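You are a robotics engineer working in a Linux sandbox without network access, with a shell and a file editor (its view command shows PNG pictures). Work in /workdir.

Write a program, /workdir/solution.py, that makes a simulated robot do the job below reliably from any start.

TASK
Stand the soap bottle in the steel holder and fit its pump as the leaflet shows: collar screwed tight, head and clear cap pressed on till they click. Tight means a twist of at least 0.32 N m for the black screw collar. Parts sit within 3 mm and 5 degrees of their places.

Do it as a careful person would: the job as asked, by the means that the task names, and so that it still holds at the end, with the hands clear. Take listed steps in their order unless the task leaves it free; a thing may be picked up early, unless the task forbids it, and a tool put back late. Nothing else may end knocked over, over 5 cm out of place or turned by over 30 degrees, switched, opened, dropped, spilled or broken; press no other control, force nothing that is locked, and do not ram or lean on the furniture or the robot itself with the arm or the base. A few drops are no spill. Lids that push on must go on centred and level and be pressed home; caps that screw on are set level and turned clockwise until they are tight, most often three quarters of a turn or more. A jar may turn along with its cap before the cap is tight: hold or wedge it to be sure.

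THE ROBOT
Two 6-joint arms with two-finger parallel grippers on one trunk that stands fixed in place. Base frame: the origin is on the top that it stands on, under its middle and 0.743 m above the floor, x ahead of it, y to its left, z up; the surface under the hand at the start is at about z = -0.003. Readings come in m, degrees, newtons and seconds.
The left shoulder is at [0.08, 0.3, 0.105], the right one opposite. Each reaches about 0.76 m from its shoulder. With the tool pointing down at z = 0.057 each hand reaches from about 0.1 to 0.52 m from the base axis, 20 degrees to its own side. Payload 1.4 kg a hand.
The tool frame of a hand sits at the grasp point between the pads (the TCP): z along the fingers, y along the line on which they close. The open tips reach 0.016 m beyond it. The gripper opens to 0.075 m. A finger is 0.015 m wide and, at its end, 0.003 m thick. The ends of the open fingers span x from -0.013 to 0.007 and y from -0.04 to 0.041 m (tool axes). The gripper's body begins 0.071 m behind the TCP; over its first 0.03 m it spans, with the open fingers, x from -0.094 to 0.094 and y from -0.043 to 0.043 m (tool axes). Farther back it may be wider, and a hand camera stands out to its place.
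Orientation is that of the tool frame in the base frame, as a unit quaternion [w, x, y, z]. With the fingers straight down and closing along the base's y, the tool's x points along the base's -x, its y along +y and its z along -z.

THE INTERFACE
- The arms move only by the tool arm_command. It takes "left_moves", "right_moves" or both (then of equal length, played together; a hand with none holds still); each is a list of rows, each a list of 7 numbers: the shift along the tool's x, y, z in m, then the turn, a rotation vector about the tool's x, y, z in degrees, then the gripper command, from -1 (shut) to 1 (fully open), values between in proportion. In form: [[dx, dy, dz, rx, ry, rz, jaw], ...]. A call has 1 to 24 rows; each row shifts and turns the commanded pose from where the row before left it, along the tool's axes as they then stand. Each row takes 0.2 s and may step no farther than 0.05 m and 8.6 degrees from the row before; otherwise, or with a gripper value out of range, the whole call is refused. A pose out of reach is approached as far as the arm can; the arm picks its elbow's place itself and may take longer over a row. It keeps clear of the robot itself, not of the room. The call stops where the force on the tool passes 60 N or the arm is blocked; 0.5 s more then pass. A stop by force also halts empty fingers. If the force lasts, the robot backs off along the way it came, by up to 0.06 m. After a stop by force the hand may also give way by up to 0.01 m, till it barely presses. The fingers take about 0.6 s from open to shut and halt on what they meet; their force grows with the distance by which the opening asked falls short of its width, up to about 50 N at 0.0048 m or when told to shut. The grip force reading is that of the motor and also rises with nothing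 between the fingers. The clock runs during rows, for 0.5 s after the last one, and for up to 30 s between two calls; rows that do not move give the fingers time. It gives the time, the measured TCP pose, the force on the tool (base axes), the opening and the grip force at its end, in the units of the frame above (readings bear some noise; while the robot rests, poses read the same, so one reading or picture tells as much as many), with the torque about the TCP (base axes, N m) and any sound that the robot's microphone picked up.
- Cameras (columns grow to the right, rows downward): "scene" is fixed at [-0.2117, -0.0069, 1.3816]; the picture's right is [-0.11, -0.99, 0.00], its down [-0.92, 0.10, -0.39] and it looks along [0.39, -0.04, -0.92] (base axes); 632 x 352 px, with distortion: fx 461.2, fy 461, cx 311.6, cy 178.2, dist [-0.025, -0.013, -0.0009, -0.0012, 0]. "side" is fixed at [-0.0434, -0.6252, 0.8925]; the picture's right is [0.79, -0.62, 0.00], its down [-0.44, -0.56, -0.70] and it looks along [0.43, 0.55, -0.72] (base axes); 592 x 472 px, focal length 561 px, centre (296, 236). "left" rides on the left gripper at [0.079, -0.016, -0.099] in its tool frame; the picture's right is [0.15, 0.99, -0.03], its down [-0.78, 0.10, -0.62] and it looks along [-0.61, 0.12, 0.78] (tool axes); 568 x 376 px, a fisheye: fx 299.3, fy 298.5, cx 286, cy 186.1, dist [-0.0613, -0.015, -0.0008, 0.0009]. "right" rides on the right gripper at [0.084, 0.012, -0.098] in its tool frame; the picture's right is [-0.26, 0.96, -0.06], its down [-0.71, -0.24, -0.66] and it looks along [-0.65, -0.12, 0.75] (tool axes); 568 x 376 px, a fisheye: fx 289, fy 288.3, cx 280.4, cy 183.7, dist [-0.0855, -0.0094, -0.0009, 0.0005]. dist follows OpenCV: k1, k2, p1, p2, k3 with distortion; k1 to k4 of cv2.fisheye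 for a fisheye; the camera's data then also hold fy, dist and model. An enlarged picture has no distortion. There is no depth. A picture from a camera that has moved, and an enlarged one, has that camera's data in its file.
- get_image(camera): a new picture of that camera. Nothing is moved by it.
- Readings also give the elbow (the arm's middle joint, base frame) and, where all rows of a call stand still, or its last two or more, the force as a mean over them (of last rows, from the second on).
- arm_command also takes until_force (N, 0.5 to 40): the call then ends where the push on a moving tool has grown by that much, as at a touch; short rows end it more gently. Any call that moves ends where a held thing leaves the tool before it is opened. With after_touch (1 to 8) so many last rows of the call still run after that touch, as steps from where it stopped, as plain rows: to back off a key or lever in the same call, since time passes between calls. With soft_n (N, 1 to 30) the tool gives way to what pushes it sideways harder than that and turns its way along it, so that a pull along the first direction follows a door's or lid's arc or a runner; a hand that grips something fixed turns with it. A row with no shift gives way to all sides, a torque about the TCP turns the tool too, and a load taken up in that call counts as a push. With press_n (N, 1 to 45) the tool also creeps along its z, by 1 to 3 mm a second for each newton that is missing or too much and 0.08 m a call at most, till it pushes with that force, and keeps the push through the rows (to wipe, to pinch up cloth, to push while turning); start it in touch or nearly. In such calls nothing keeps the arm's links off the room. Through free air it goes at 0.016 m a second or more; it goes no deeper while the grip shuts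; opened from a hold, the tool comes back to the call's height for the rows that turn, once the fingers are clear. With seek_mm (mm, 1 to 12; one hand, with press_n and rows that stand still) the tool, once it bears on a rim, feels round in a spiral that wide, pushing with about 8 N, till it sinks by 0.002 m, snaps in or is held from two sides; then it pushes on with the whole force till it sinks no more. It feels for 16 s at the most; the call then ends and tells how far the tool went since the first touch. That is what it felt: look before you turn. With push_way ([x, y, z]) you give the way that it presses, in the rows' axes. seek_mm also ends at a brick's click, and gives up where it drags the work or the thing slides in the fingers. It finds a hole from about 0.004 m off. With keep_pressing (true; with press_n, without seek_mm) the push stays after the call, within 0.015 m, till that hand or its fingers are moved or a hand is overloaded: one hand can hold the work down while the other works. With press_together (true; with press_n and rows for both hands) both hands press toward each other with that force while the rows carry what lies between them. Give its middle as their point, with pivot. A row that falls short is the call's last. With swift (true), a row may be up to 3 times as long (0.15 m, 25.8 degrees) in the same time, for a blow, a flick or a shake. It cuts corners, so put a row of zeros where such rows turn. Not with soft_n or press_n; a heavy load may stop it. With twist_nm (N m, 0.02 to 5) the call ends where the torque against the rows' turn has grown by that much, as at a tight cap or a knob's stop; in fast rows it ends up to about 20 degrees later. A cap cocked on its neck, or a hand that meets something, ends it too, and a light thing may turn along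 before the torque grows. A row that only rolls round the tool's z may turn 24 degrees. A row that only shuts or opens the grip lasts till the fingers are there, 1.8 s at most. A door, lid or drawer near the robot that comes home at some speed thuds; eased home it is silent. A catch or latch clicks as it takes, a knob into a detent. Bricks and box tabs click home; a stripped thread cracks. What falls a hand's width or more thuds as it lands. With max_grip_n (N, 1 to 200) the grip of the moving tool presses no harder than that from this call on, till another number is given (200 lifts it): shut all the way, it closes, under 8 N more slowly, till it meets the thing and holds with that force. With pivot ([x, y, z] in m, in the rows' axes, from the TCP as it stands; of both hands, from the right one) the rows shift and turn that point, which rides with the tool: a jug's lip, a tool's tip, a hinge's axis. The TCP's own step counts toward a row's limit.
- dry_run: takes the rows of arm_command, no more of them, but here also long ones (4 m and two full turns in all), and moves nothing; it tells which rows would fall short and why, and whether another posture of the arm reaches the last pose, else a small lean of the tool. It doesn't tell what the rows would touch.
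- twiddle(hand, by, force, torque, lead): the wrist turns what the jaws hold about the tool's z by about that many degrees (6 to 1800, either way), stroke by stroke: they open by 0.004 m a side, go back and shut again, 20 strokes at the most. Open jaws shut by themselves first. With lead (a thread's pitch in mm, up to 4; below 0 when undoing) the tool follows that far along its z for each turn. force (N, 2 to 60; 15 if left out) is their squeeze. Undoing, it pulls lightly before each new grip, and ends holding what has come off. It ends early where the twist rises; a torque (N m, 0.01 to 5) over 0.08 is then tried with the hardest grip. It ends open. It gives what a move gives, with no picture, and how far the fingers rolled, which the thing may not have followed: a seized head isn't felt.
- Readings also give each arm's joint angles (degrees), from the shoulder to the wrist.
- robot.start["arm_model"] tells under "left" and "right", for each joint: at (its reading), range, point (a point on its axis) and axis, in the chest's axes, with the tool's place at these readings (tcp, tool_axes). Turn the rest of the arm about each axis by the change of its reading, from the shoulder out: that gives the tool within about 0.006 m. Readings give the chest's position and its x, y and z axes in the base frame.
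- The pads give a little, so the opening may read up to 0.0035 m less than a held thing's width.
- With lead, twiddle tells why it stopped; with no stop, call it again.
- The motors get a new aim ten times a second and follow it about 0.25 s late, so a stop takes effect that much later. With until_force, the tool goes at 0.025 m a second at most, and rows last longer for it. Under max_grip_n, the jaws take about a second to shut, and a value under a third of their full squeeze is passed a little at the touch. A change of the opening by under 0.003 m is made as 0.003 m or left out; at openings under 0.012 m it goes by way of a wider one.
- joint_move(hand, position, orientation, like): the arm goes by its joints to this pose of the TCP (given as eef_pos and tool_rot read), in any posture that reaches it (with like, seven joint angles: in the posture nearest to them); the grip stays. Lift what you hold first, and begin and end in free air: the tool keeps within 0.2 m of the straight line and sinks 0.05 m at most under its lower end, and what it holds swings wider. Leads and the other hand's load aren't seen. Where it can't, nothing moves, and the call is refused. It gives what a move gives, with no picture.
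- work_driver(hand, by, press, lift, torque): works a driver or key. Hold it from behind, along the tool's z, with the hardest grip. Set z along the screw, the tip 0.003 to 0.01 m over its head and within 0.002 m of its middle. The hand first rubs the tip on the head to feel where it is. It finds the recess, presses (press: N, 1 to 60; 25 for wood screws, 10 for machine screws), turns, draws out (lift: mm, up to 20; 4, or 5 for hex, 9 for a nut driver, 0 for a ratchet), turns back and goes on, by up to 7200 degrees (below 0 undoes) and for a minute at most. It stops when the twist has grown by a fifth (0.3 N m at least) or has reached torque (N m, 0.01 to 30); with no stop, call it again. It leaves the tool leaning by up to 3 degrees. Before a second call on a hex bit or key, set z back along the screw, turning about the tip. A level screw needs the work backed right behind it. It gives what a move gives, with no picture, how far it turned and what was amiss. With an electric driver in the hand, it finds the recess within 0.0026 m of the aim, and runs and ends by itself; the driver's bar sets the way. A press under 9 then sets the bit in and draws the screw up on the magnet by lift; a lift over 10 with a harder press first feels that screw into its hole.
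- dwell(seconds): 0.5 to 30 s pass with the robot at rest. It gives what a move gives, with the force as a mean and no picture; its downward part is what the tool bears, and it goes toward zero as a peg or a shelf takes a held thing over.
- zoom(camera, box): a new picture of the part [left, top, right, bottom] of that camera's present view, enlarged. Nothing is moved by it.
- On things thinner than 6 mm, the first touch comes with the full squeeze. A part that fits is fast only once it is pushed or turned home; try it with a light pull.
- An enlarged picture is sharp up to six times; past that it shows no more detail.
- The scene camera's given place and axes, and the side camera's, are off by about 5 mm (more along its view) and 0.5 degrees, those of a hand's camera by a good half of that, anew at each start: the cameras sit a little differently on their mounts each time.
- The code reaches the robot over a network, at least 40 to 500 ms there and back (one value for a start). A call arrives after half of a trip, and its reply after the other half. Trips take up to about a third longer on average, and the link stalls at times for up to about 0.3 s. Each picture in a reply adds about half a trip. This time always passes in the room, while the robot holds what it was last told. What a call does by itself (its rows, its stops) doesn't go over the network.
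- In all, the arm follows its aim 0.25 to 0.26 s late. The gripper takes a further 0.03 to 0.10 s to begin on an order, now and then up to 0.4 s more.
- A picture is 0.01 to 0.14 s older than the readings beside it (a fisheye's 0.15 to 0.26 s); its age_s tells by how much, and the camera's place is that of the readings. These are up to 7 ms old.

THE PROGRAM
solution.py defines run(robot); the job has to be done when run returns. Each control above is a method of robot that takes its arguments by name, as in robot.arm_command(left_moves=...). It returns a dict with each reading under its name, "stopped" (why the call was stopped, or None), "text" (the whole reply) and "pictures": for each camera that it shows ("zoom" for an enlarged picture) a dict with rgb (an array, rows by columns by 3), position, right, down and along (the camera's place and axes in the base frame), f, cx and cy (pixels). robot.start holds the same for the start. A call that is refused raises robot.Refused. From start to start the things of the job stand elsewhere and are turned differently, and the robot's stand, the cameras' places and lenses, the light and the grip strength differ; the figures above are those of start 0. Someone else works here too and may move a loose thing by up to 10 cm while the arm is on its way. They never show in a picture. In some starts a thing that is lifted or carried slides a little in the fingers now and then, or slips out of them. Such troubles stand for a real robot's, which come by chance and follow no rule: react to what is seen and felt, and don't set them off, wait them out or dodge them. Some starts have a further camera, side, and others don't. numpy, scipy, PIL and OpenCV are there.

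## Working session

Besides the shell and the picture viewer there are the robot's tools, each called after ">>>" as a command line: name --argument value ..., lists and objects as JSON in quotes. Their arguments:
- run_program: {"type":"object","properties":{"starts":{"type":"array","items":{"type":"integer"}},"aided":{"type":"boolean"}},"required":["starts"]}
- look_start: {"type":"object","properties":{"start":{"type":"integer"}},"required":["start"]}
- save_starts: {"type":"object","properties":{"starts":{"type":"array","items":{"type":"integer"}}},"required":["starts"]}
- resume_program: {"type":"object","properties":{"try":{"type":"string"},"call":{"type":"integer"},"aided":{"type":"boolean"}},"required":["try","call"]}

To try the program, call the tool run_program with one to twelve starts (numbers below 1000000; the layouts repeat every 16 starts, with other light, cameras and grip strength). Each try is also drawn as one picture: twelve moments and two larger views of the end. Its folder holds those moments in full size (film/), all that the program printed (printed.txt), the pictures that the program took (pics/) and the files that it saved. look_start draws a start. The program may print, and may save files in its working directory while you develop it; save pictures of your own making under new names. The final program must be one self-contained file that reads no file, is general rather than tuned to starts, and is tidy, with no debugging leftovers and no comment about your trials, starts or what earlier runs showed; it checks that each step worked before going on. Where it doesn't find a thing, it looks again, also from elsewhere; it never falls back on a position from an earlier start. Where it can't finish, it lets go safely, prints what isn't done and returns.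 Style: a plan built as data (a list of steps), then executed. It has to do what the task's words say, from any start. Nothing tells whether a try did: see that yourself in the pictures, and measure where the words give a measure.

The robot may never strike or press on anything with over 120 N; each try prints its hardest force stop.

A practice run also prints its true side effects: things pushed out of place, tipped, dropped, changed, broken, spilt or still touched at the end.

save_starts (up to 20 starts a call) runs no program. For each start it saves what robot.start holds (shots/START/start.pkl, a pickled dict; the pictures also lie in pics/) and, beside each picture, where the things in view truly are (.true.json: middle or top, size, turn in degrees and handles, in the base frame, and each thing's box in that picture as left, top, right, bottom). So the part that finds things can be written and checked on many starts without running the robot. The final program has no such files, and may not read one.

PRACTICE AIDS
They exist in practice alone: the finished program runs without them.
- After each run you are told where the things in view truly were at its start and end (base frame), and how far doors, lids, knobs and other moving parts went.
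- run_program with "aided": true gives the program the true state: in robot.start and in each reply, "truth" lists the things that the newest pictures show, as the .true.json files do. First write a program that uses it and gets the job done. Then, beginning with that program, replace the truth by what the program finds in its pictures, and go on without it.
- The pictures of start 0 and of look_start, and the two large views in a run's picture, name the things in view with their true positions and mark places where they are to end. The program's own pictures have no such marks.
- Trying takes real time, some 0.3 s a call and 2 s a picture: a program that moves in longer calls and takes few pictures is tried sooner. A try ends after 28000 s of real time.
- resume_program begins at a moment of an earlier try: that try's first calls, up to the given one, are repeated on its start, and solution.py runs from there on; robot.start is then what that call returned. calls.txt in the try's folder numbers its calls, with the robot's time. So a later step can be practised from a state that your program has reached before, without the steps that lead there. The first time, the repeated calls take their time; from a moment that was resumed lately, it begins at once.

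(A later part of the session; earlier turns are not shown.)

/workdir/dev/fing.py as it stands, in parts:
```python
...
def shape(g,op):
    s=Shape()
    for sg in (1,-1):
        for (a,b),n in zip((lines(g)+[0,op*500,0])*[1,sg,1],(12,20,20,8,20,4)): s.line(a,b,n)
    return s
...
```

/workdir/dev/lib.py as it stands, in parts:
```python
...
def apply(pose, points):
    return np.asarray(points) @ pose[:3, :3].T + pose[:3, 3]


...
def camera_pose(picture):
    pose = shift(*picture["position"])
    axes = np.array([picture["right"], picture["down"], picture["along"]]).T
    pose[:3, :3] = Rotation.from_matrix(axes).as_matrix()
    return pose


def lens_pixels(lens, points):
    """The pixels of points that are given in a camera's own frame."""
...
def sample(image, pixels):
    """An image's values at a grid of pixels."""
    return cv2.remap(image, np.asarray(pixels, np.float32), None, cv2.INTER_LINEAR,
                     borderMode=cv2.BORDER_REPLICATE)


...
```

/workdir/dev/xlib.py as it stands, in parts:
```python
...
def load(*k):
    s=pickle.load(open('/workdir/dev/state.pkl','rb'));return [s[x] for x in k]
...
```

```bash
cd /workdir; cat dev/x12.py; cat dev/xlib.py
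```

```text
import pickle
def run(robot):
    A={h:Arm(robot,h) for h in ('left','right')}
    for a in A.values():
        a.line(shift(0,0,0.015)@a.tool); a.line(hand_pose(place(a.tool)+[0,0,.08],0,20*DEG))
        q=np.array([45 if a.name=='left' else -45,-25,-15,70,0,0])*DEG
        a.follow(np.linspace(a.q,q,21)[1:])
    r=robot.get_image(camera='scene');lens=r['pictures']['scene'];pose=camera_pose(lens)
    px=lens_pixels(lens,apply(inv(pose),block(np.linspace(-.02,.56,20),np.linspace(-.52,.44,30),(0,))))
    size=np.array(lens['rgb'].shape[1::-1]);tile=size/(1500*norm(place(pose)-[.3,0,0])/lens['f'])
    lo=np.clip(px.min(0),0,size);hi=np.clip(px.max(0),0,size);n=np.ceil((hi-lo)/tile/.97).astype(int);tiles=[]
    for u in np.linspace(lo[0],hi[0]-tile[0],n[0]):
        for v in np.linspace(lo[1],hi[1]-tile[1],n[1]):
            if np.all((px>[u,v])&(px<tile+[u,v]),axis=1).any(): tiles.append(robot.zoom(camera='scene',box=[float(x) for x in (u,v,min(u+tile[0],size[0]),min(v+tile[1],size[1]))])['pictures']['zoom'])
    print(len(tiles))
    pickle.dump(dict(lens=lens,tiles=tiles,truth=r['truth'],start=robot.start,q={h:a.q for h,a in A.items()}),open('survey.pkl','wb'))
import pickle
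np.set_printoptions(precision=2,suppress=True,linewidth=170)
LOG=open('log.txt','w')
def log(*a): print(*a,file=LOG,flush=True)
OFF={'left':np.array([-.63,.45,.2,.06,.75,1.3])*DEG,'right':np.array([-1.7,1.2,-.65,2.3,-.6,-.37])*DEG}
MNT={'left':[-5.48,-2.34,5.76,-.45,-.1,.06],'right':[1.25,-3.19,.56,.37,.11,0]}
def arms10(robot):
    now=robot.start; robot.start=pickle.load(open('/workdir/shots/10/start.pkl','rb'))
    A={h:Arm(robot,h) for h in OFF}; robot.start=now
    if 'left_eef_pos' not in now: now=robot.dwell(seconds=0.5)
    for h,a in A.items():
        a.offset=OFF[h];a.mount=from_steps(np.array(MNT[h])*([MM]*3+[DEG]*3))@a.mount
        a.note(now);a.aim=a.q.copy()
    return A
def jm(a,q,**kw):
    n=1
    while True:
        P=[a.q+(q-a.q)*i/n for i in range(n+1)];T=[a.chain.tool(x) for x in P];S=np.array([to_steps(inv(x)@y) for x,y in zip(T,T[1:])])
        if norm(S[:,:3],axis=1).max()<0.033 and norm(S[:,3:],axis=1).max()<5.5*DEG: break
        n+=1
    if not a.follow(P[1:],**kw): log('CUT',a.reply['text'][-600:])
def go(a,T,**kw): jm(a,a.needed(T),**kw)
def sgn(a): return 1 if a.name=='right' else -1
def park(a,yaw=-45): jm(a,np.array([sgn(a)*yaw,-25,-15,70,0,0])*DEG)
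def rise(a):
    a.line(shift(0,0,0.015)@a.tool); a.line(hand_pose(place(a.tool)+[0,0,.08],0,20*DEG))
DATA=[]
def snap(a,X,r,tag,**kw):
    p=zoom_on(a.robot,a.name,a.lens,a.tool@a.mount,X,r);DATA.append(dict(tag=tag,pic=p,T=a.tool@a.mount,tool=a.tool,opening=a.opening,h=a.name,**kw));pickle.dump(DATA,open('data.pkl','wb'))
def eye(a,X,facing,lean,d,roll=0):
    T=hand_pose([0,0,0],facing,lean,roll);C=T@a.mount
    return at(np.array(X)-axis(C)*d-place(C),T)
def truth(robot,cam='scene'):
    return {t['name'].split()[-1] if 'board' not in t['name'] else t['name']:t for t in robot.get_image(camera=cam)['truth']}
def brief(a,tag=''):
    r=a.reply;ex=[l for l in r['text'].split('\n') if not l.startswith(('left_','right_','chest','clock','left joints','right joints','truth'))]
    log(tag,r['clock'],place(a.tool)*1000,'F',a.force,'T',a.torque,'op',round(a.opening*1000,1),r[a.name+'_gripper_force'],ex or '')
def eye(a,X,facing,lean,d,roll=0):
    T=hand_pose([0,0,0],facing,lean,roll);c=place(a.mount)
    return at(np.array(X)-apply(T,c+unit(np.array([0.02,0,0.016])-c)*d),T)
MNT={'left':[-4.2,-2.5,5,-.25,.05,0],'right':[2.6,-1.5,-.4,.25,.2,-.1]}
S=0.992
SH=dict(holder=holder_shape(),bottle=bottle_shape(),pump=pump_shape(),collar=collar_shape(),head=head_shape(),cap=cap_shape())
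FING=Shape().solid(block((-5,7),(0,2.6),(16,)),block((-28,7),(.8,7.6),(-12,))).solid(block((-28,7),(.8,7.6),(-12,)),block((-75,7),(3,25),(-55,-70)))
def view(a,X,r,tag):
    snap(a,X,r,tag);d=DATA[-1]
    d['riders']=[(Body(FING,inv(a.mount)@np.diag([1,sg,1,1.])@shift(0,a.opening/2,0)),.8*MM) for sg in (1,-1)];v=View(d['pic'],d['T'],d.pop('riders'));d['fits']=[];return v
def locate(v,name,T,doubt=.012,tilt=1,others=()):
    sh=SH[name];m=v.magnification(place(T));size=np.ptp(sh.points,axis=0).max();v.fixtures=[(Body(SH[n],P@scaled(S)),.5*MM) for n,P in others]
    sc,d=slide(v,[Body(sh,T@scaled(S))],doubt*m,max(1,int(size*m/60)));T0=T
    T=shift(*(v.pose[:3,:2]@d/m))@T
    r=fit([v],lambda x:([v.pose],[Body(sh,T@from_steps(x)@scaled(S))]),[doubt/2]*3+[tilt*DEG]*2+[4*DEG],(10,8,8,5,5,3,2,2));T=T@from_steps(r.values)
    log('  locate',name,'%.2f %.2f'%(sc,r.score),(place(T)-place(T0))*1000,to_steps(T@inv(T0))[3:]/DEG);DATA[-1]['fits'].append((name,T));pickle.dump(DATA,open('data.pkl','wb'));return T
def see(a,name,T,z,r,**kw): return locate(view(a,apply(T,[0,0,z]),r,name),name,T,**kw)
def pick(a,name,T,G,z,r,width,force,lift):
    hold=inv(G)@T
    go(a,shift(0,0,.045)@G);a.grip(width)
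    T=see(a,name,T,z,r);G=T@inv(hold)
    a.line(shift(0,0,.03)@G);a.line(G,.005);T=see(a,name,T,z,r,doubt=.004);G=T@inv(hold);a.settle(G,within=.001,tries=4)
    a.grip(0,force);brief(a,'gripped');hold=inv(a.tool)@T
    a.line(shift(0,0,lift)@G,.006);brief(a,'lifted')
    return inv(a.tool)@see(a,name,a.tool@hold,z,r,doubt=.004,tilt=2)
def tr(robot,*names):
    T={**truth(robot,'side'),**truth(robot)}
    for n in names: log('  TRUTH',n,*[T[n][k] for k in ('centre','yaw','tilt','foot_top_z')] if n in T else '?')
def leanto(T,deg,base):
    """lean a tool pose outward about its TCP"""
    f=heading(place(T)-base);return about(place(T),turn(np.array([math.sin(f),-math.cos(f),0])*deg*DEG))@T
def up(a,dz,step=.01):
    for d in range(0,50,3):
        T=leanto(shift(0,0,dz)@a.tool,d,a.chain.base)
        if a.joints(T,3*DEG) is not None: return a.line(T,step)
def save(**kw):
    try: s=pickle.load(open('/workdir/dev/state.pkl','rb'))
    except Exception: s={}
    s.update(kw);pickle.dump(s,open('/workdir/dev/state.pkl','wb'))
def load(*k):
    s=pickle.load(open('/workdir/dev/state.pkl','rb'));return [s[x] for x in k]
KP=np.array([80,80,80,10,10,10.])
def jac(a,q,point):
    T=a.chain.tool(q+a.offset);p=apply(inv(T),point);J=[]
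    for e in np.eye(6):
        U=a.chain.tool(q+a.offset+1e-5*e);J.append(np.r_[apply(U,p)-point,to_steps(U@inv(T))[3:]]/1e-5)
    return np.array(J).T
def ff(a,q,point,F): return jac(a,q,point)[:3].T@np.array(F)/KP
KD=[]
def kd(a):
    KD.append((a.aim-a.q,-jac(a,a.q,place(a.tool)).T@np.r_[a.force,a.torque]));log('    lag',KD[-1][0]/DEG,'tau',KD[-1][1])
def duo(R,L,name,hold,stack,X,r,tag='duo'):
    """stack: list of (name,pose); first is the target. returns hold, stack"""
    v=view(R,X,r,tag);w=view(L,apply(inv(getattr(L,'fix',np.eye(4))),X),r,tag);w.pose=getattr(L,'fix',np.eye(4))@w.pose
    w.fixtures=[(Body(FING,R.tool@np.diag([1,sg,1,1.])@shift(0,R.opening/2,0)),1.2*MM) for sg in (1,-1)]
    m=v.magnification(X);sc,d=slide(v,[Body(SH[n],P@scaled(S)) for n,P in stack],.012*m,2);F=shift(*(v.pose[:3,:2]@d/m));stack=[(n,F@P) for n,P in stack];w.pose=F@w.pose
    T=R.tool@hold;bod=[Body(SH[n],P@scaled(S)) for n,P in [(name,T)]+stack]
    m=w.magnification(X);sc,d=slide(w,bod,.01*m,2);F=shift(*(-w.pose[:3,:2]@d/m));w.pose=F@w.pose
    def arr(x):
        M=about(X,from_steps(x[6:12]))
        return [v.pose,about(X,from_steps(x[12:18]))@w.pose],[Body(SH[name],T@from_steps(x[:6])@scaled(S))]+[Body(SH[n],M@shift(*(x[18:21]*(i>0)))@P@scaled(S)) for i,(n,P) in enumerate(stack)]
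    f=fit([v,w],arr,[.002]*3+[2*DEG]*3+[.003]*3+[1*DEG]*3+[.004]*3+[.7*DEG]*3+[.0005]*3,(12,10,8,6,5,4,3,2,2))
    cams,bod=arr(f.values);L.fix=cams[1]@inv(L.tool@L.mount);Ps=[b.frame@scaled(1/S) for b in bod]
    rel=to_steps(inv(at(place(Ps[1]),align(UP,axis(Ps[1]))))@at(place(Ps[0]),align(UP,axis(Ps[0]))))
    log('  duo rel',rel[:3]*1000,rel[3:5]/DEG,'target',place(Ps[1])*1000,'scores',f.scores.ravel())
    for d,c in zip(DATA[-2:],cams): d['T']=c;d['fits']=[(n,P) for n,P in zip([name]+[n for n,_ in stack],Ps)]
    pickle.dump(DATA,open('data.pkl','wb'))
    return inv(R.tool)@Ps[0],[(n,P) for (n,_),P in zip(stack,Ps[1:])],rel
def goal(R,hold,P,z):
    T=R.tool@hold;return at(apply(P,[0,0,z]),align(axis(T),axis(P))@T)@inv(hold)
```

```bash
cd /workdir && cat dev/geo.py dev/mont.py dev/rect.py | head -120; python3 - <<'E'
import pickle
d=pickle.load(open('data/survey3.pkl','rb'))
for t in d['truth']: print(t)
print(d['lens'].keys(), d['tiles'][0].keys(), d['tiles'][0]['rgb'].shape, len(d['tiles']))
print(d['start'].keys())
E
```

```text
import sys,pickle; sys.path.insert(0,'dev')
from lib import *
from mont import mont
np.set_printoptions(precision=2,suppress=True,linewidth=190)
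def draw(view,bodies,cam=None,im=None,col=(255,0,0)):
    cam=view.pose if cam is None else cam
    if im is None: im=(255*np.clip(view.rgb/np.percentile(view.rgb,99.7),0,1)**0.8).astype(np.uint8)
    for b in bodies:
        P,D=visible_edges(b,place(cam),bodies,view.screens(cam))
        for u in lens_pixels(view.lens,apply(inv(cam)@b.frame,P)):
            if np.abs(u).max()<3000: cv2.circle(im,tuple(np.round(u*8).astype(int)),9,col,-1,cv2.LINE_AA,3)
    return im
def octo(a,c,z): return np.array([[a,a-c,z],[a-c,a,z],[c-a,a,z],[-a,a-c,z],[-a,c-a,z],[c-a,-a,z],[a-c,-a,z],[a,c-a,z]])
def holder(g): return Shape().lathe((g[0],g[1]),(g[0],g[2]),(g[3],32)).loop(oblong(g[4],g[4],32),12).loop(oblong(g[5],g[5],g[6]),2)
def collar(g): return Shape().lathe((g[0],g[1]),(g[0],g[2])).lathe((g[3],g[4]),(g[5],g[6])).lathe((g[7],g[8]),(g[7],g[9]),(g[10],26)).circle(g[11],26)
def head(g):
    s=Shape().lathe((g[0],g[1]),(g[0],g[2]),(g[3],21));x,y,z0,z1=g[4:8]
    s.solid(block((0,x),(-y,y),(z0,z1))).loop(np.array([[x,y,z0],[x,y,z1],[x,-y,z1],[x,-y,z0]]),5)
    for yy in (y,-y):
        for z in (z0,z1): s.line(np.array([10,yy,z]),np.array([x-.5,yy,z]),4)
    return s
def pump(g): return Shape().lathe((g[0],g[1]),(g[0],g[2])).lathe((g[3],g[4]),(g[3],g[5]),(g[6],g[7])).lathe((g[8],g[9]),(g[8],g[10]),(g[11],40.5))
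def cap(g): return Shape(False).lathe((g[0],0),(g[0],g[1])).circle(g[2],0)
def bottle(g):
    a,c,z1,a2,z2,r,ri,lw,l0,l1=g[:10];s=Shape().solid(octo(a,c,1),octo(a,c,z1),octo(a2,c,z2)).lathe((r,z2),(r,106)).circle(ri,106)
    for p in octo(a,c,0): s.line(p+[0,0,5],p+[0,0,z1-2],14)
    for k in range(4):
        R=turn_z(k*90*DEG)
        for aa,z in ((a,z1),(a2,z2),(a,g[10])): s.line(*apply(R,[[aa,-17,z],[aa,17,z]]),8)
        s.loop(apply(R,[[a+.1,-lw,l0],[a+.1,lw,l0],[a+.1,lw,l1],[a+.1,-lw,l1]]),10)
    return s
def solve(name,make,g,items,s=0.995,fixed=(0,),tilt=1):
    g=np.array(g,float);g0=g.copy();sp=[5*MM]*3+[tilt*DEG]*2+[3*DEG];V=[]
    for v,T in items:
        sh=make(g);m=v.magnification(place(T));size=np.ptp(sh.points,axis=0).max()
        sc,d=slide(v,[Body(sh,T@scaled(s))],0.012*m,max(1,int(size*m/60)))
        T=shift(*(v.pose[:3,:2]@d/m))@T
        r=fit([v],lambda x:([v.pose],[Body(sh,T@from_steps(x)@scaled(s))]),sp,(10,8,8,5,5,3));V.append([v,T,r.values,r.score])
    for it,reach in enumerate((5,5,4,4,3,3,2,2)):
        sh=make(g);shs=[make(g+e*.01) for e in np.eye(len(g))];pr=np.ones(len(g))*.3;pr[list(fixed)]=1e6;A=np.diag(pr);b=-A@(g-g0)
        for e in V:
            v,T,x,_=e;r=fit([v],lambda x:([v.pose],[Body(sh,T@from_steps(x)@scaled(s))]),sp,(reach,),x);e[2:]=r.values,r.score;x=r.values
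            F=T@from_steps(x)@scaled(s);eye=apply(inv(F),place(v.pose));P,Dn=sh.outline(eye)
            ok=~sh.hides(P,eye,-.15*MM) if sh.opaque else np.ones(len(P),bool)
            for o,mg in v.screens(v.pose): ok&=~o.shape.hides(apply(inv(o.frame)@F,P),apply(inv(o.frame),place(v.pose)),mg)
            u,n=edge_pixels(v.lens,inv(v.pose)@F,P[ok],Dn[ok]);d,c=v.nearest_edges(u,n,reach)
            f=lambda sh,x:((v.pixels(apply(T@from_steps(x)@scaled(s),sh.outline(eye)[0][ok]))-u)*n).sum(1)
            Jx=np.array([f(sh,x+1e-3*st)/1e-3 for st in np.diag(sp)]).T;Jg=np.array([f(o,x)/.01 for o in shs]).T
            W=np.sqrt(c/(1+(d/(.35*reach))**2))/2;Jx=np.r_[Jx*W[:,None],np.eye(6)];Jg=np.r_[Jg*W[:,None],np.zeros((6,len(g)))];d=np.r_[d*W,-x/sp]
            Pm=np.eye(len(d))-Jx@np.linalg.pinv(Jx);A+=Jg.T@Pm@Jg;b+=Jg.T@Pm@d
        g=g+np.linalg.solve(A,b)
    print(name,g,'\n   sd',np.sqrt(np.diag(inv(A))),'scores',np.array([e[3] for e in V]),'depth%',np.array([100*(norm(place(e[1]@from_steps(e[2]))-place(e[0].pose))/norm(place(e[1])-place(e[0].pose))-1) for e in V]))
    return [draw(v,[Body(sh,T@from_steps(x)@scaled(s))])[::-1,::-1] for v,T,x,_ in V]
if __name__=='__main__':
    D=pickle.load(open('runs/008_start10/data.pkl','rb'));ims=[]
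    it=lambda n,T:[(View(d['pic'],d['T']),T) for d in D if d['tag']==n]
    ims+=solve('holder',holder,[53,3.5,30.5,51.5,24.5,22.5,32],it('holder',at([.256,-.018,-.01],turn_z(171*DEG))))[-1:]
    ims+=solve('collar',collar,[18.7,1,15,18.4,17,17.5,18,16.1,18.5,25,15.3,9.6],it('collar',shift(.325,-.275,-.002)))[-1:]
    ims+=solve('head',head,[10,.8,20,9,14.5,3.8,14,20],it('head',at([.266,-.172,-.002],turn_z(-159*DEG))))[1:2]
    ims+=solve('pump',pump,[14.5,.3,2.7,8.4,4,24.7,7.4,26,3.7,26.5,39.5,2.8],it('pump',shift(.348,.202,.098)),tilt=3)[-3:-2]
    ims+=solve('bottle',bottle,[22,2,88,20,90,14.5,11.6,17,27,77,2],it('bottle',at([.358,.14,-.002],turn_z(-110*DEG))))[-2:-1]
    for f in (108,288): o=solve('cap',cap,[18.7,49.5,17],it('cap',at([.223,-.261,.016],turn_z(f*DEG)@turn_y(90*DEG))@shift(0,0,-.025)),tilt=3)[:1]
    mont([ims[1],ims[4]]+o,'v/a.png',3,0.9)
import sys
from PIL import Image, ImageDraw
def mont(files,out,cols=3,scale=1.0,crop=None,label=True):
    ims=[Image.open(f).convert('RGB') if isinstance(f,str) else Image.fromarray(f) for f in files]
    if crop: ims=[i.crop((int(i.width/2-crop*i.height/2),0,int(i.width/2+crop*i.height/2),i.height)) for i in ims]
    ims=[i.resize((int(i.width*scale),int(i.height*scale)),Image.LANCZOS) for i in ims]
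    w=max(i.width for i in ims);h=max(i.height for i in ims)
    cols=min(cols,len(ims))
    W=Image.new('RGB',(w*cols,h*((len(ims)+cols-1)//cols)))
    d=ImageDraw.Draw(W)
    for k,i in enumerate(ims):
        W.paste(i,((k%cols)*w,(k//cols)*h))
        if label and isinstance(files[k],str): d.text(((k%cols)*w+3,(k//cols)*h+3),files[k].split('/')[-1],fill=(255,255,0))
    W.save(out)
if __name__=='__main__':
    mont(sys.argv[4:],sys.argv[1],int(sys.argv[2]),float(sys.argv[3]))
import sys,pickle; sys.path.insert(0,'dev')
from lib import *
from mont import mont
def rectify(d,P,u0,u1,v0,v1,res,grid,gamma=0.6):
    """P: pose whose x is picture right and y is picture up"""
    u,v=np.meshgrid(np.arange(u0,u1,res),np.arange(v1,v0,-res));X=np.dstack([u,v,0*u])*MM
    px=lens_pixels(d['pic'],apply(inv(d['T'])@P,X)).astype(np.float32)
    im=cv2.remap(d['pic']['rgb'],px[...,0],px[...,1],cv2.INTER_CUBIC);im=(255*np.clip(im/np.percentile(im,99.7),0,1)**gamma).astype(np.uint8);o=im.copy()
    for a in np.arange(np.ceil(u0/grid)*grid,u1,grid):
        x=int(round((a-u0)/res));cv2.line(o,(x,0),(x,9999),(255,0,0) if a==0 else (0,255,0));cv2.putText(im,'%g'%a,(x+1,10),0,.35,(255,0,0))
    for a in np.arange(np.ceil(v0/grid)*grid,v1,grid):
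        y=int(round((v1-a)/res));cv2.line(o,(0,y),(9999,y),(255,0,0) if a==0 else (0,255,0));cv2.putText(im,'%g'%a,(1,y-1),0,.35,(255,0,0))
    return cv2.addWeighted(im,.75,o,.25,0)
{'name': 'steel holder', 'centre': [0.347, -0.025, 0.01], 'size': [0.105, 0.105, 0.032], 'yaw': -172.0, 'tilt': 0, 'foot_top_z': [-0.006, 0.025]}
{'name': 'hand soap bottle', 'centre': [0.398, 0.126, 0.054], 'size': [0.044, 0.044, 0.105], 'yaw': -74.0, 'tilt': 0, 'foot_top_z': [0.001, 0.107]}
{'name': 'foaming pump', 'centre': [0.379, 0.215, 0.074], 'size': [0.029, 0.029, 0.137], 'yaw': -2.0, 'tilt': 0, 'foot_top_z': [0.005, 0.142]}
{'name': 'black screw collar', 'centre': [0.324, -0.324, 0.014], 'size': [0.037, 0.037, 0.026], 'yaw': -112.0, 'tilt': 0, 'foot_top_z': [0.001, 0.027]}
{'name': 'white pump head', 'centre': [0.385, -0.228, 0.004], 'size': [0.02, 0.025, 0.021], 'yaw': 2.0, 'tilt': 90, 'foot_top_z': [-0.008, 0.016]}
{'name': 'clear cap', 'centre': [0.188, -0.305, 0.012], 'size': [0.037, 0.037, 0.05], 'yaw': 0.0, 'tilt': 90, 'foot_top_z': [-0.006, 0.031]}
{'name': 'cap board', 'centre': [0.31, -0.314, -0.002], 'size': [0.139, 0.17, 0.008], 'yaw': -89.0, 'tilt': 0, 'foot_top_z': [-0.006, 0.001]}
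dict_keys(['position', 'right', 'down', 'along', 'f', 'cx', 'cy', 'fy', 'dist', 'model', 'age_s', 'rgb']) dict_keys(['position', 'right', 'down', 'along', 'f', 'cx', 'cy', 'age_s', 'rgb']) (351, 632, 3) 12
dict_keys(['stopped', 'text', 'clock', 'left_eef_pos', 'left_tool_rot', 'left_wrist_force', 'left_ft_torque', 'left_opening', 'left_gripper_force', 'left_joint angles', 'left_elbow', 'right_eef_pos', 'right_tool_rot', 'right_wrist_force', 'right_ft_torque', 'right_opening', 'right_gripper_force', 'right_joint angles', 'right_elbow', 'chest position', 'chest axes', 'truth', 'pictures', 'arm_model'])
```

```bash
cd /workdir && cat > dev/mosaic.py <<'E'
import sys,pickle; sys.path.insert(0,'dev')
from lib import *
def ortho(d,z=0.003,ppm=1500):
    xs=np.arange(.62,-.04,-1/ppm);ys=np.arange(.46,-.54,-1/ppm)
    P=np.dstack([*np.meshgrid(xs,ys,indexing='ij'),np.full((len(xs),len(ys)),z)])
    out=sample(d['lens']['rgb'],lens_pixels(d['lens'],apply(inv(camera_pose(d['lens'])),P)))
    for t in d['tiles']:
        px=lens_pixels(t,apply(inv(camera_pose(t)),P));ok=np.all((px>0)&(px<np.array(t['rgb'].shape[1::-1])-1),axis=2)
        out[ok]=sample(t['rgb'],px)[ok]
    return out
if __name__=='__main__':
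    for s in sys.argv[1:]:
        d=pickle.load(open(f'data/survey{s}.pkl','rb'))
        cv2.imwrite(f'v/ortho{s}.png',ortho(d)[...,::-1])
E
python3 dev/mosaic.py 3 14
```

```text
(no output)
```

View /workdir/v/ortho3.png

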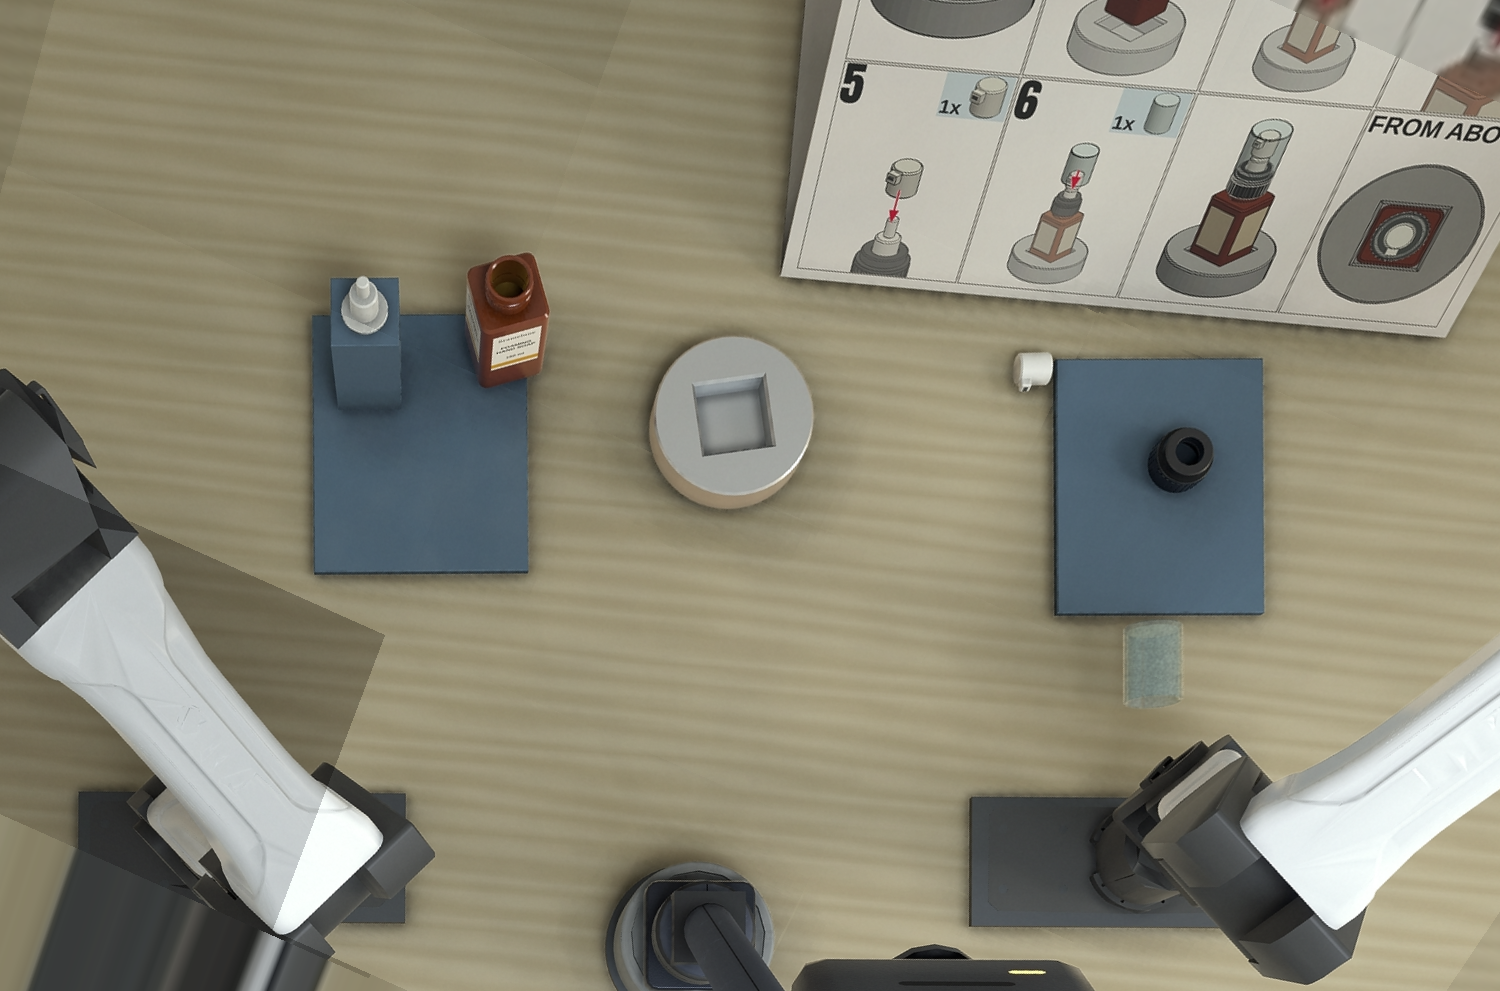

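```bash
cd /workdir && grep -i -E "leaflet|board" dev/truth.txt | cut -c1-170 | head -50; head -12 dev/truth.txt | cut -c1-200
```

```text
    bottle board [0.326, 0.21, 0.053] [0.148, 0.178, 0.112] -85.0 0 [-0.003, 0.109] {}
    cap board [0.349, -0.264, 0.001] [0.143, 0.172, 0.008] -57.0 0 [-0.003, 0.005] {}
    pump leaflet [0.588, -0.317, 0.132] [0.428, 0.196, 0.27] -84.0 0 [-0.003, 0.267] {}
    bottle board [0.37, 0.152, 0.054] [0.144, 0.173, 0.109] -92.0 0 [-0.001, 0.108] {}
    cap board [0.339, -0.243, 0.003] [0.148, 0.178, 0.008] -95.0 0 [-0.001, 0.007] {}
    pump leaflet [0.55, -0.424, 0.126] [0.401, 0.184, 0.253] -87.0 0 [-0.001, 0.253] {}
    bottle board [0.369, 0.145, 0.044] [0.14, 0.167, 0.105] -100.0 0 [-0.009, 0.096] {}
    cap board [0.293, -0.261, -0.005] [0.15, 0.176, 0.007] -121.0 0 [-0.009, -0.002] {}
    pump leaflet [0.563, -0.413, 0.114] [0.389, 0.178, 0.246] -98.0 0 [-0.009, 0.237] {}
    bottle board [0.336, 0.181, 0.048] [0.143, 0.172, 0.108] -89.0 0 [-0.006, 0.102] {}
    cap board [0.31, -0.314, -0.002] [0.139, 0.17, 0.008] -89.0 0 [-0.006, 0.001] {}
    pump leaflet [0.533, -0.291, 0.135] [0.447, 0.205, 0.282] -95.0 0 [-0.006, 0.276] {}
    bottle board [0.259, 0.093, 0.045] [0.143, 0.172, 0.108] -68.0 0 [-0.009, 0.099] {}
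    cap board [0.282, -0.344, -0.005] [0.146, 0.17, 0.008] -91.0 0 [-0.009, -0.001] {}
    pump leaflet [0.507, -0.356, 0.128] [0.432, 0.198, 0.273] -91.0 0 [-0.009, 0.264] {}
    bottle board [0.325, 0.178, 0.049] [0.146, 0.176, 0.11] -93.0 0 [-0.006, 0.104] {}
    cap board [0.271, -0.274, -0.002] [0.144, 0.166, 0.008] -100.0 0 [-0.006, 0.002] {}
    pump leaflet [0.509, -0.394, 0.131] [0.435, 0.2, 0.275] -82.0 0 [-0.006, 0.269] {}
    bottle board [0.337, 0.135, 0.055] [0.148, 0.178, 0.112] -99.0 0 [0.0, 0.111] {}
    cap board [0.256, -0.321, 0.003] [0.149, 0.172, 0.008] -79.0 0 [0.0, 0.007] {}
    pump leaflet [0.546, -0.339, 0.14] [0.445, 0.204, 0.281] -91.0 0 [0.0, 0.281] {}
    bottle board [0.317, 0.141, 0.05] [0.139, 0.167, 0.105] -77.0 0 [-0.002, 0.102] {}
    cap board [0.318, -0.336, 0.002] [0.147, 0.173, 0.008] -84.0 0 [-0.002, 0.006] {}
    pump leaflet [0.556, -0.378, 0.123] [0.397, 0.182, 0.251] -86.0 0 [-0.002, 0.249] {}
    bottle board [0.281, 0.166, 0.044] [0.142, 0.17, 0.107] -60.0 0 [-0.009, 0.098] {}
    cap board [0.261, -0.212, -0.005] [0.142, 0.171, 0.008] -86.0 0 [-0.009, -0.001] {}
    pump leaflet [0.501, -0.293, 0.116] [0.396, 0.182, 0.25] -87.0 0 [-0.009, 0.241] {}
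    bottle board [0.278, 0.04, 0.051] [0.144, 0.173, 0.108] -100.0 0 [-0.003, 0.105] {}
    cap board [0.209, -0.351, 0.0] [0.14, 0.169, 0.008] -90.0 0 [-0.003, 0.004] {}
    pump leaflet [0.48, -0.461, 0.134] [0.435, 0.199, 0.275] -96.0 0 [-0.003, 0.271] {}
    bottle board [0.306, 0.167, 0.044] [0.143, 0.172, 0.108] -88.0 0 [-0.01, 0.098] {}
    cap board [0.264, -0.235, -0.006] [0.141, 0.173, 0.008] -71.0 0 [-0.01, -0.002] {}
    pump leaflet [0.517, -0.305, 0.121] [0.414, 0.19, 0.262] -88.0 0 [-0.01, 0.252] {}
    bottle board [0.381, 0.113, 0.046] [0.149, 0.178, 0.112] -94.0 0 [-0.01, 0.102] {}
    cap board [0.358, -0.354, -0.006] [0.145, 0.174, 0.008] -77.0 0 [-0.01, -0.002] {}
    pump leaflet [0.584, -0.407, 0.133] [0.454, 0.208, 0.287] -87.0 0 [-0.01, 0.277] {}
    bottle board [0.305, 0.229, 0.047] [0.148, 0.178, 0.112] -70.0 0 [-0.008, 0.103] {}
    cap board [0.272, -0.218, -0.004] [0.142, 0.176, 0.008] -130.0 0 [-0.008, 0.0] {}
    pump leaflet [0.512, -0.33, 0.135] [0.454, 0.208, 0.287] -93.0 0 [-0.008, 0.279] {}
    bottle board [0.28, 0.246, 0.049] [0.149, 0.178, 0.112] -88.0 0 [-0.006, 0.105] {}
    cap board [0.28, -0.191, -0.002] [0.147, 0.176, 0.008] -96.0 0 [-0.006, 0.002] {}
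    pump leaflet [0.562, -0.222, 0.12] [0.4, 0.183, 0.253] -84.0 0 [-0.006, 0.246] {}
    bottle board [0.148, 0.14, 0.052] [0.14, 0.168, 0.105] -51.0 0 [0.0, 0.105] {}
    cap board [0.405, -0.202, 0.003] [0.149, 0.171, 0.008] -47.0 0 [0.0, 0.007] {}
    pump leaflet [0.687, -0.121, 0.138] [0.439, 0.201, 0.278] -52.0 0 [0.0, 0.277] {}
    bottle board [0.315, 0.099, 0.047] [0.149, 0.179, 0.113] -83.0 0 [-0.009, 0.104] {}
    cap board [0.292, -0.356, -0.005] [0.148, 0.168, 0.008] -121.0 0 [-0.009, -0.001] {}
    pump leaflet [0.556, -0.461, 0.114] [0.389, 0.178, 0.246] -95.0 0 [-0.009, 0.237] {}
    bottle board [0.326, 0.211, 0.053] [0.148, 0.178, 0.112] -85.0 0 [-0.003, 0.109] {}
    cap board [0.349, -0.264, 0.001] [0.143, 0.172, 0.008] -57.0 0 [-0.003, 0.005] {}
start 0 ['scene', 'right', 'left', 'side'] [-0.2117 -0.0069  1.3816] (352, 632, 3) (376, 568, 3) [0.3986, 0.2996, 0.1172] [0.3979, -0.295, 0.1202]
    black screw collar [0.41, -0.272, 0.018] [0.039, 0.039, 0.027] 59.0 0 [0.005, 0.031] {}
    bottle board [0.326, 0.21, 0.053] [0.148, 0.178, 0.112] -85.0 0 [-0.003, 0.109] {}
    cap board [0.349, -0.264, 0.001] [0.143, 0.172, 0.008] -57.0 0 [-0.003, 0.005] {}
    clear cap [0.459, -0.188, 0.016] [0.039, 0.039, 0.051] 15.0 90 [-0.011, 0.043] {}
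    foaming pump [0.367, 0.249, 0.079] [0.03, 0.03, 0.141] -65.0 0 [0.009, 0.15] {}
    hand soap bottle [0.352, 0.167, 0.059] [0.045, 0.045, 0.109] 123.0 0 [0.005, 0.113] {}
    pump leaflet [0.588, -0.317, 0.132] [0.428, 0.196, 0.27] -84.0 0 [-0.003, 0.267] {}
    steel holder [0.275, -0.044, 0.013] [0.109, 0.109, 0.033] 173.0 0 [-0.003, 0.03] {}
    white pump head [0.319, -0.281, 0.016] [0.021, 0.025, 0.022] -8.0 0 [0.005, 0.026] {}
start 1 ['scene', 'right', 'left', 'side'] [0.1805 0.0277 1.1535] (352, 632, 3) (376, 568, 3) [0.3947, 0.2949, 0.1175] [0.3969, -0.2946, 0.1223]
    black screw collar [0.387, -0.196, 0.02] [0.037, 0.037, 0.026] 173.0 0 [0.007, 0.033] {}
```

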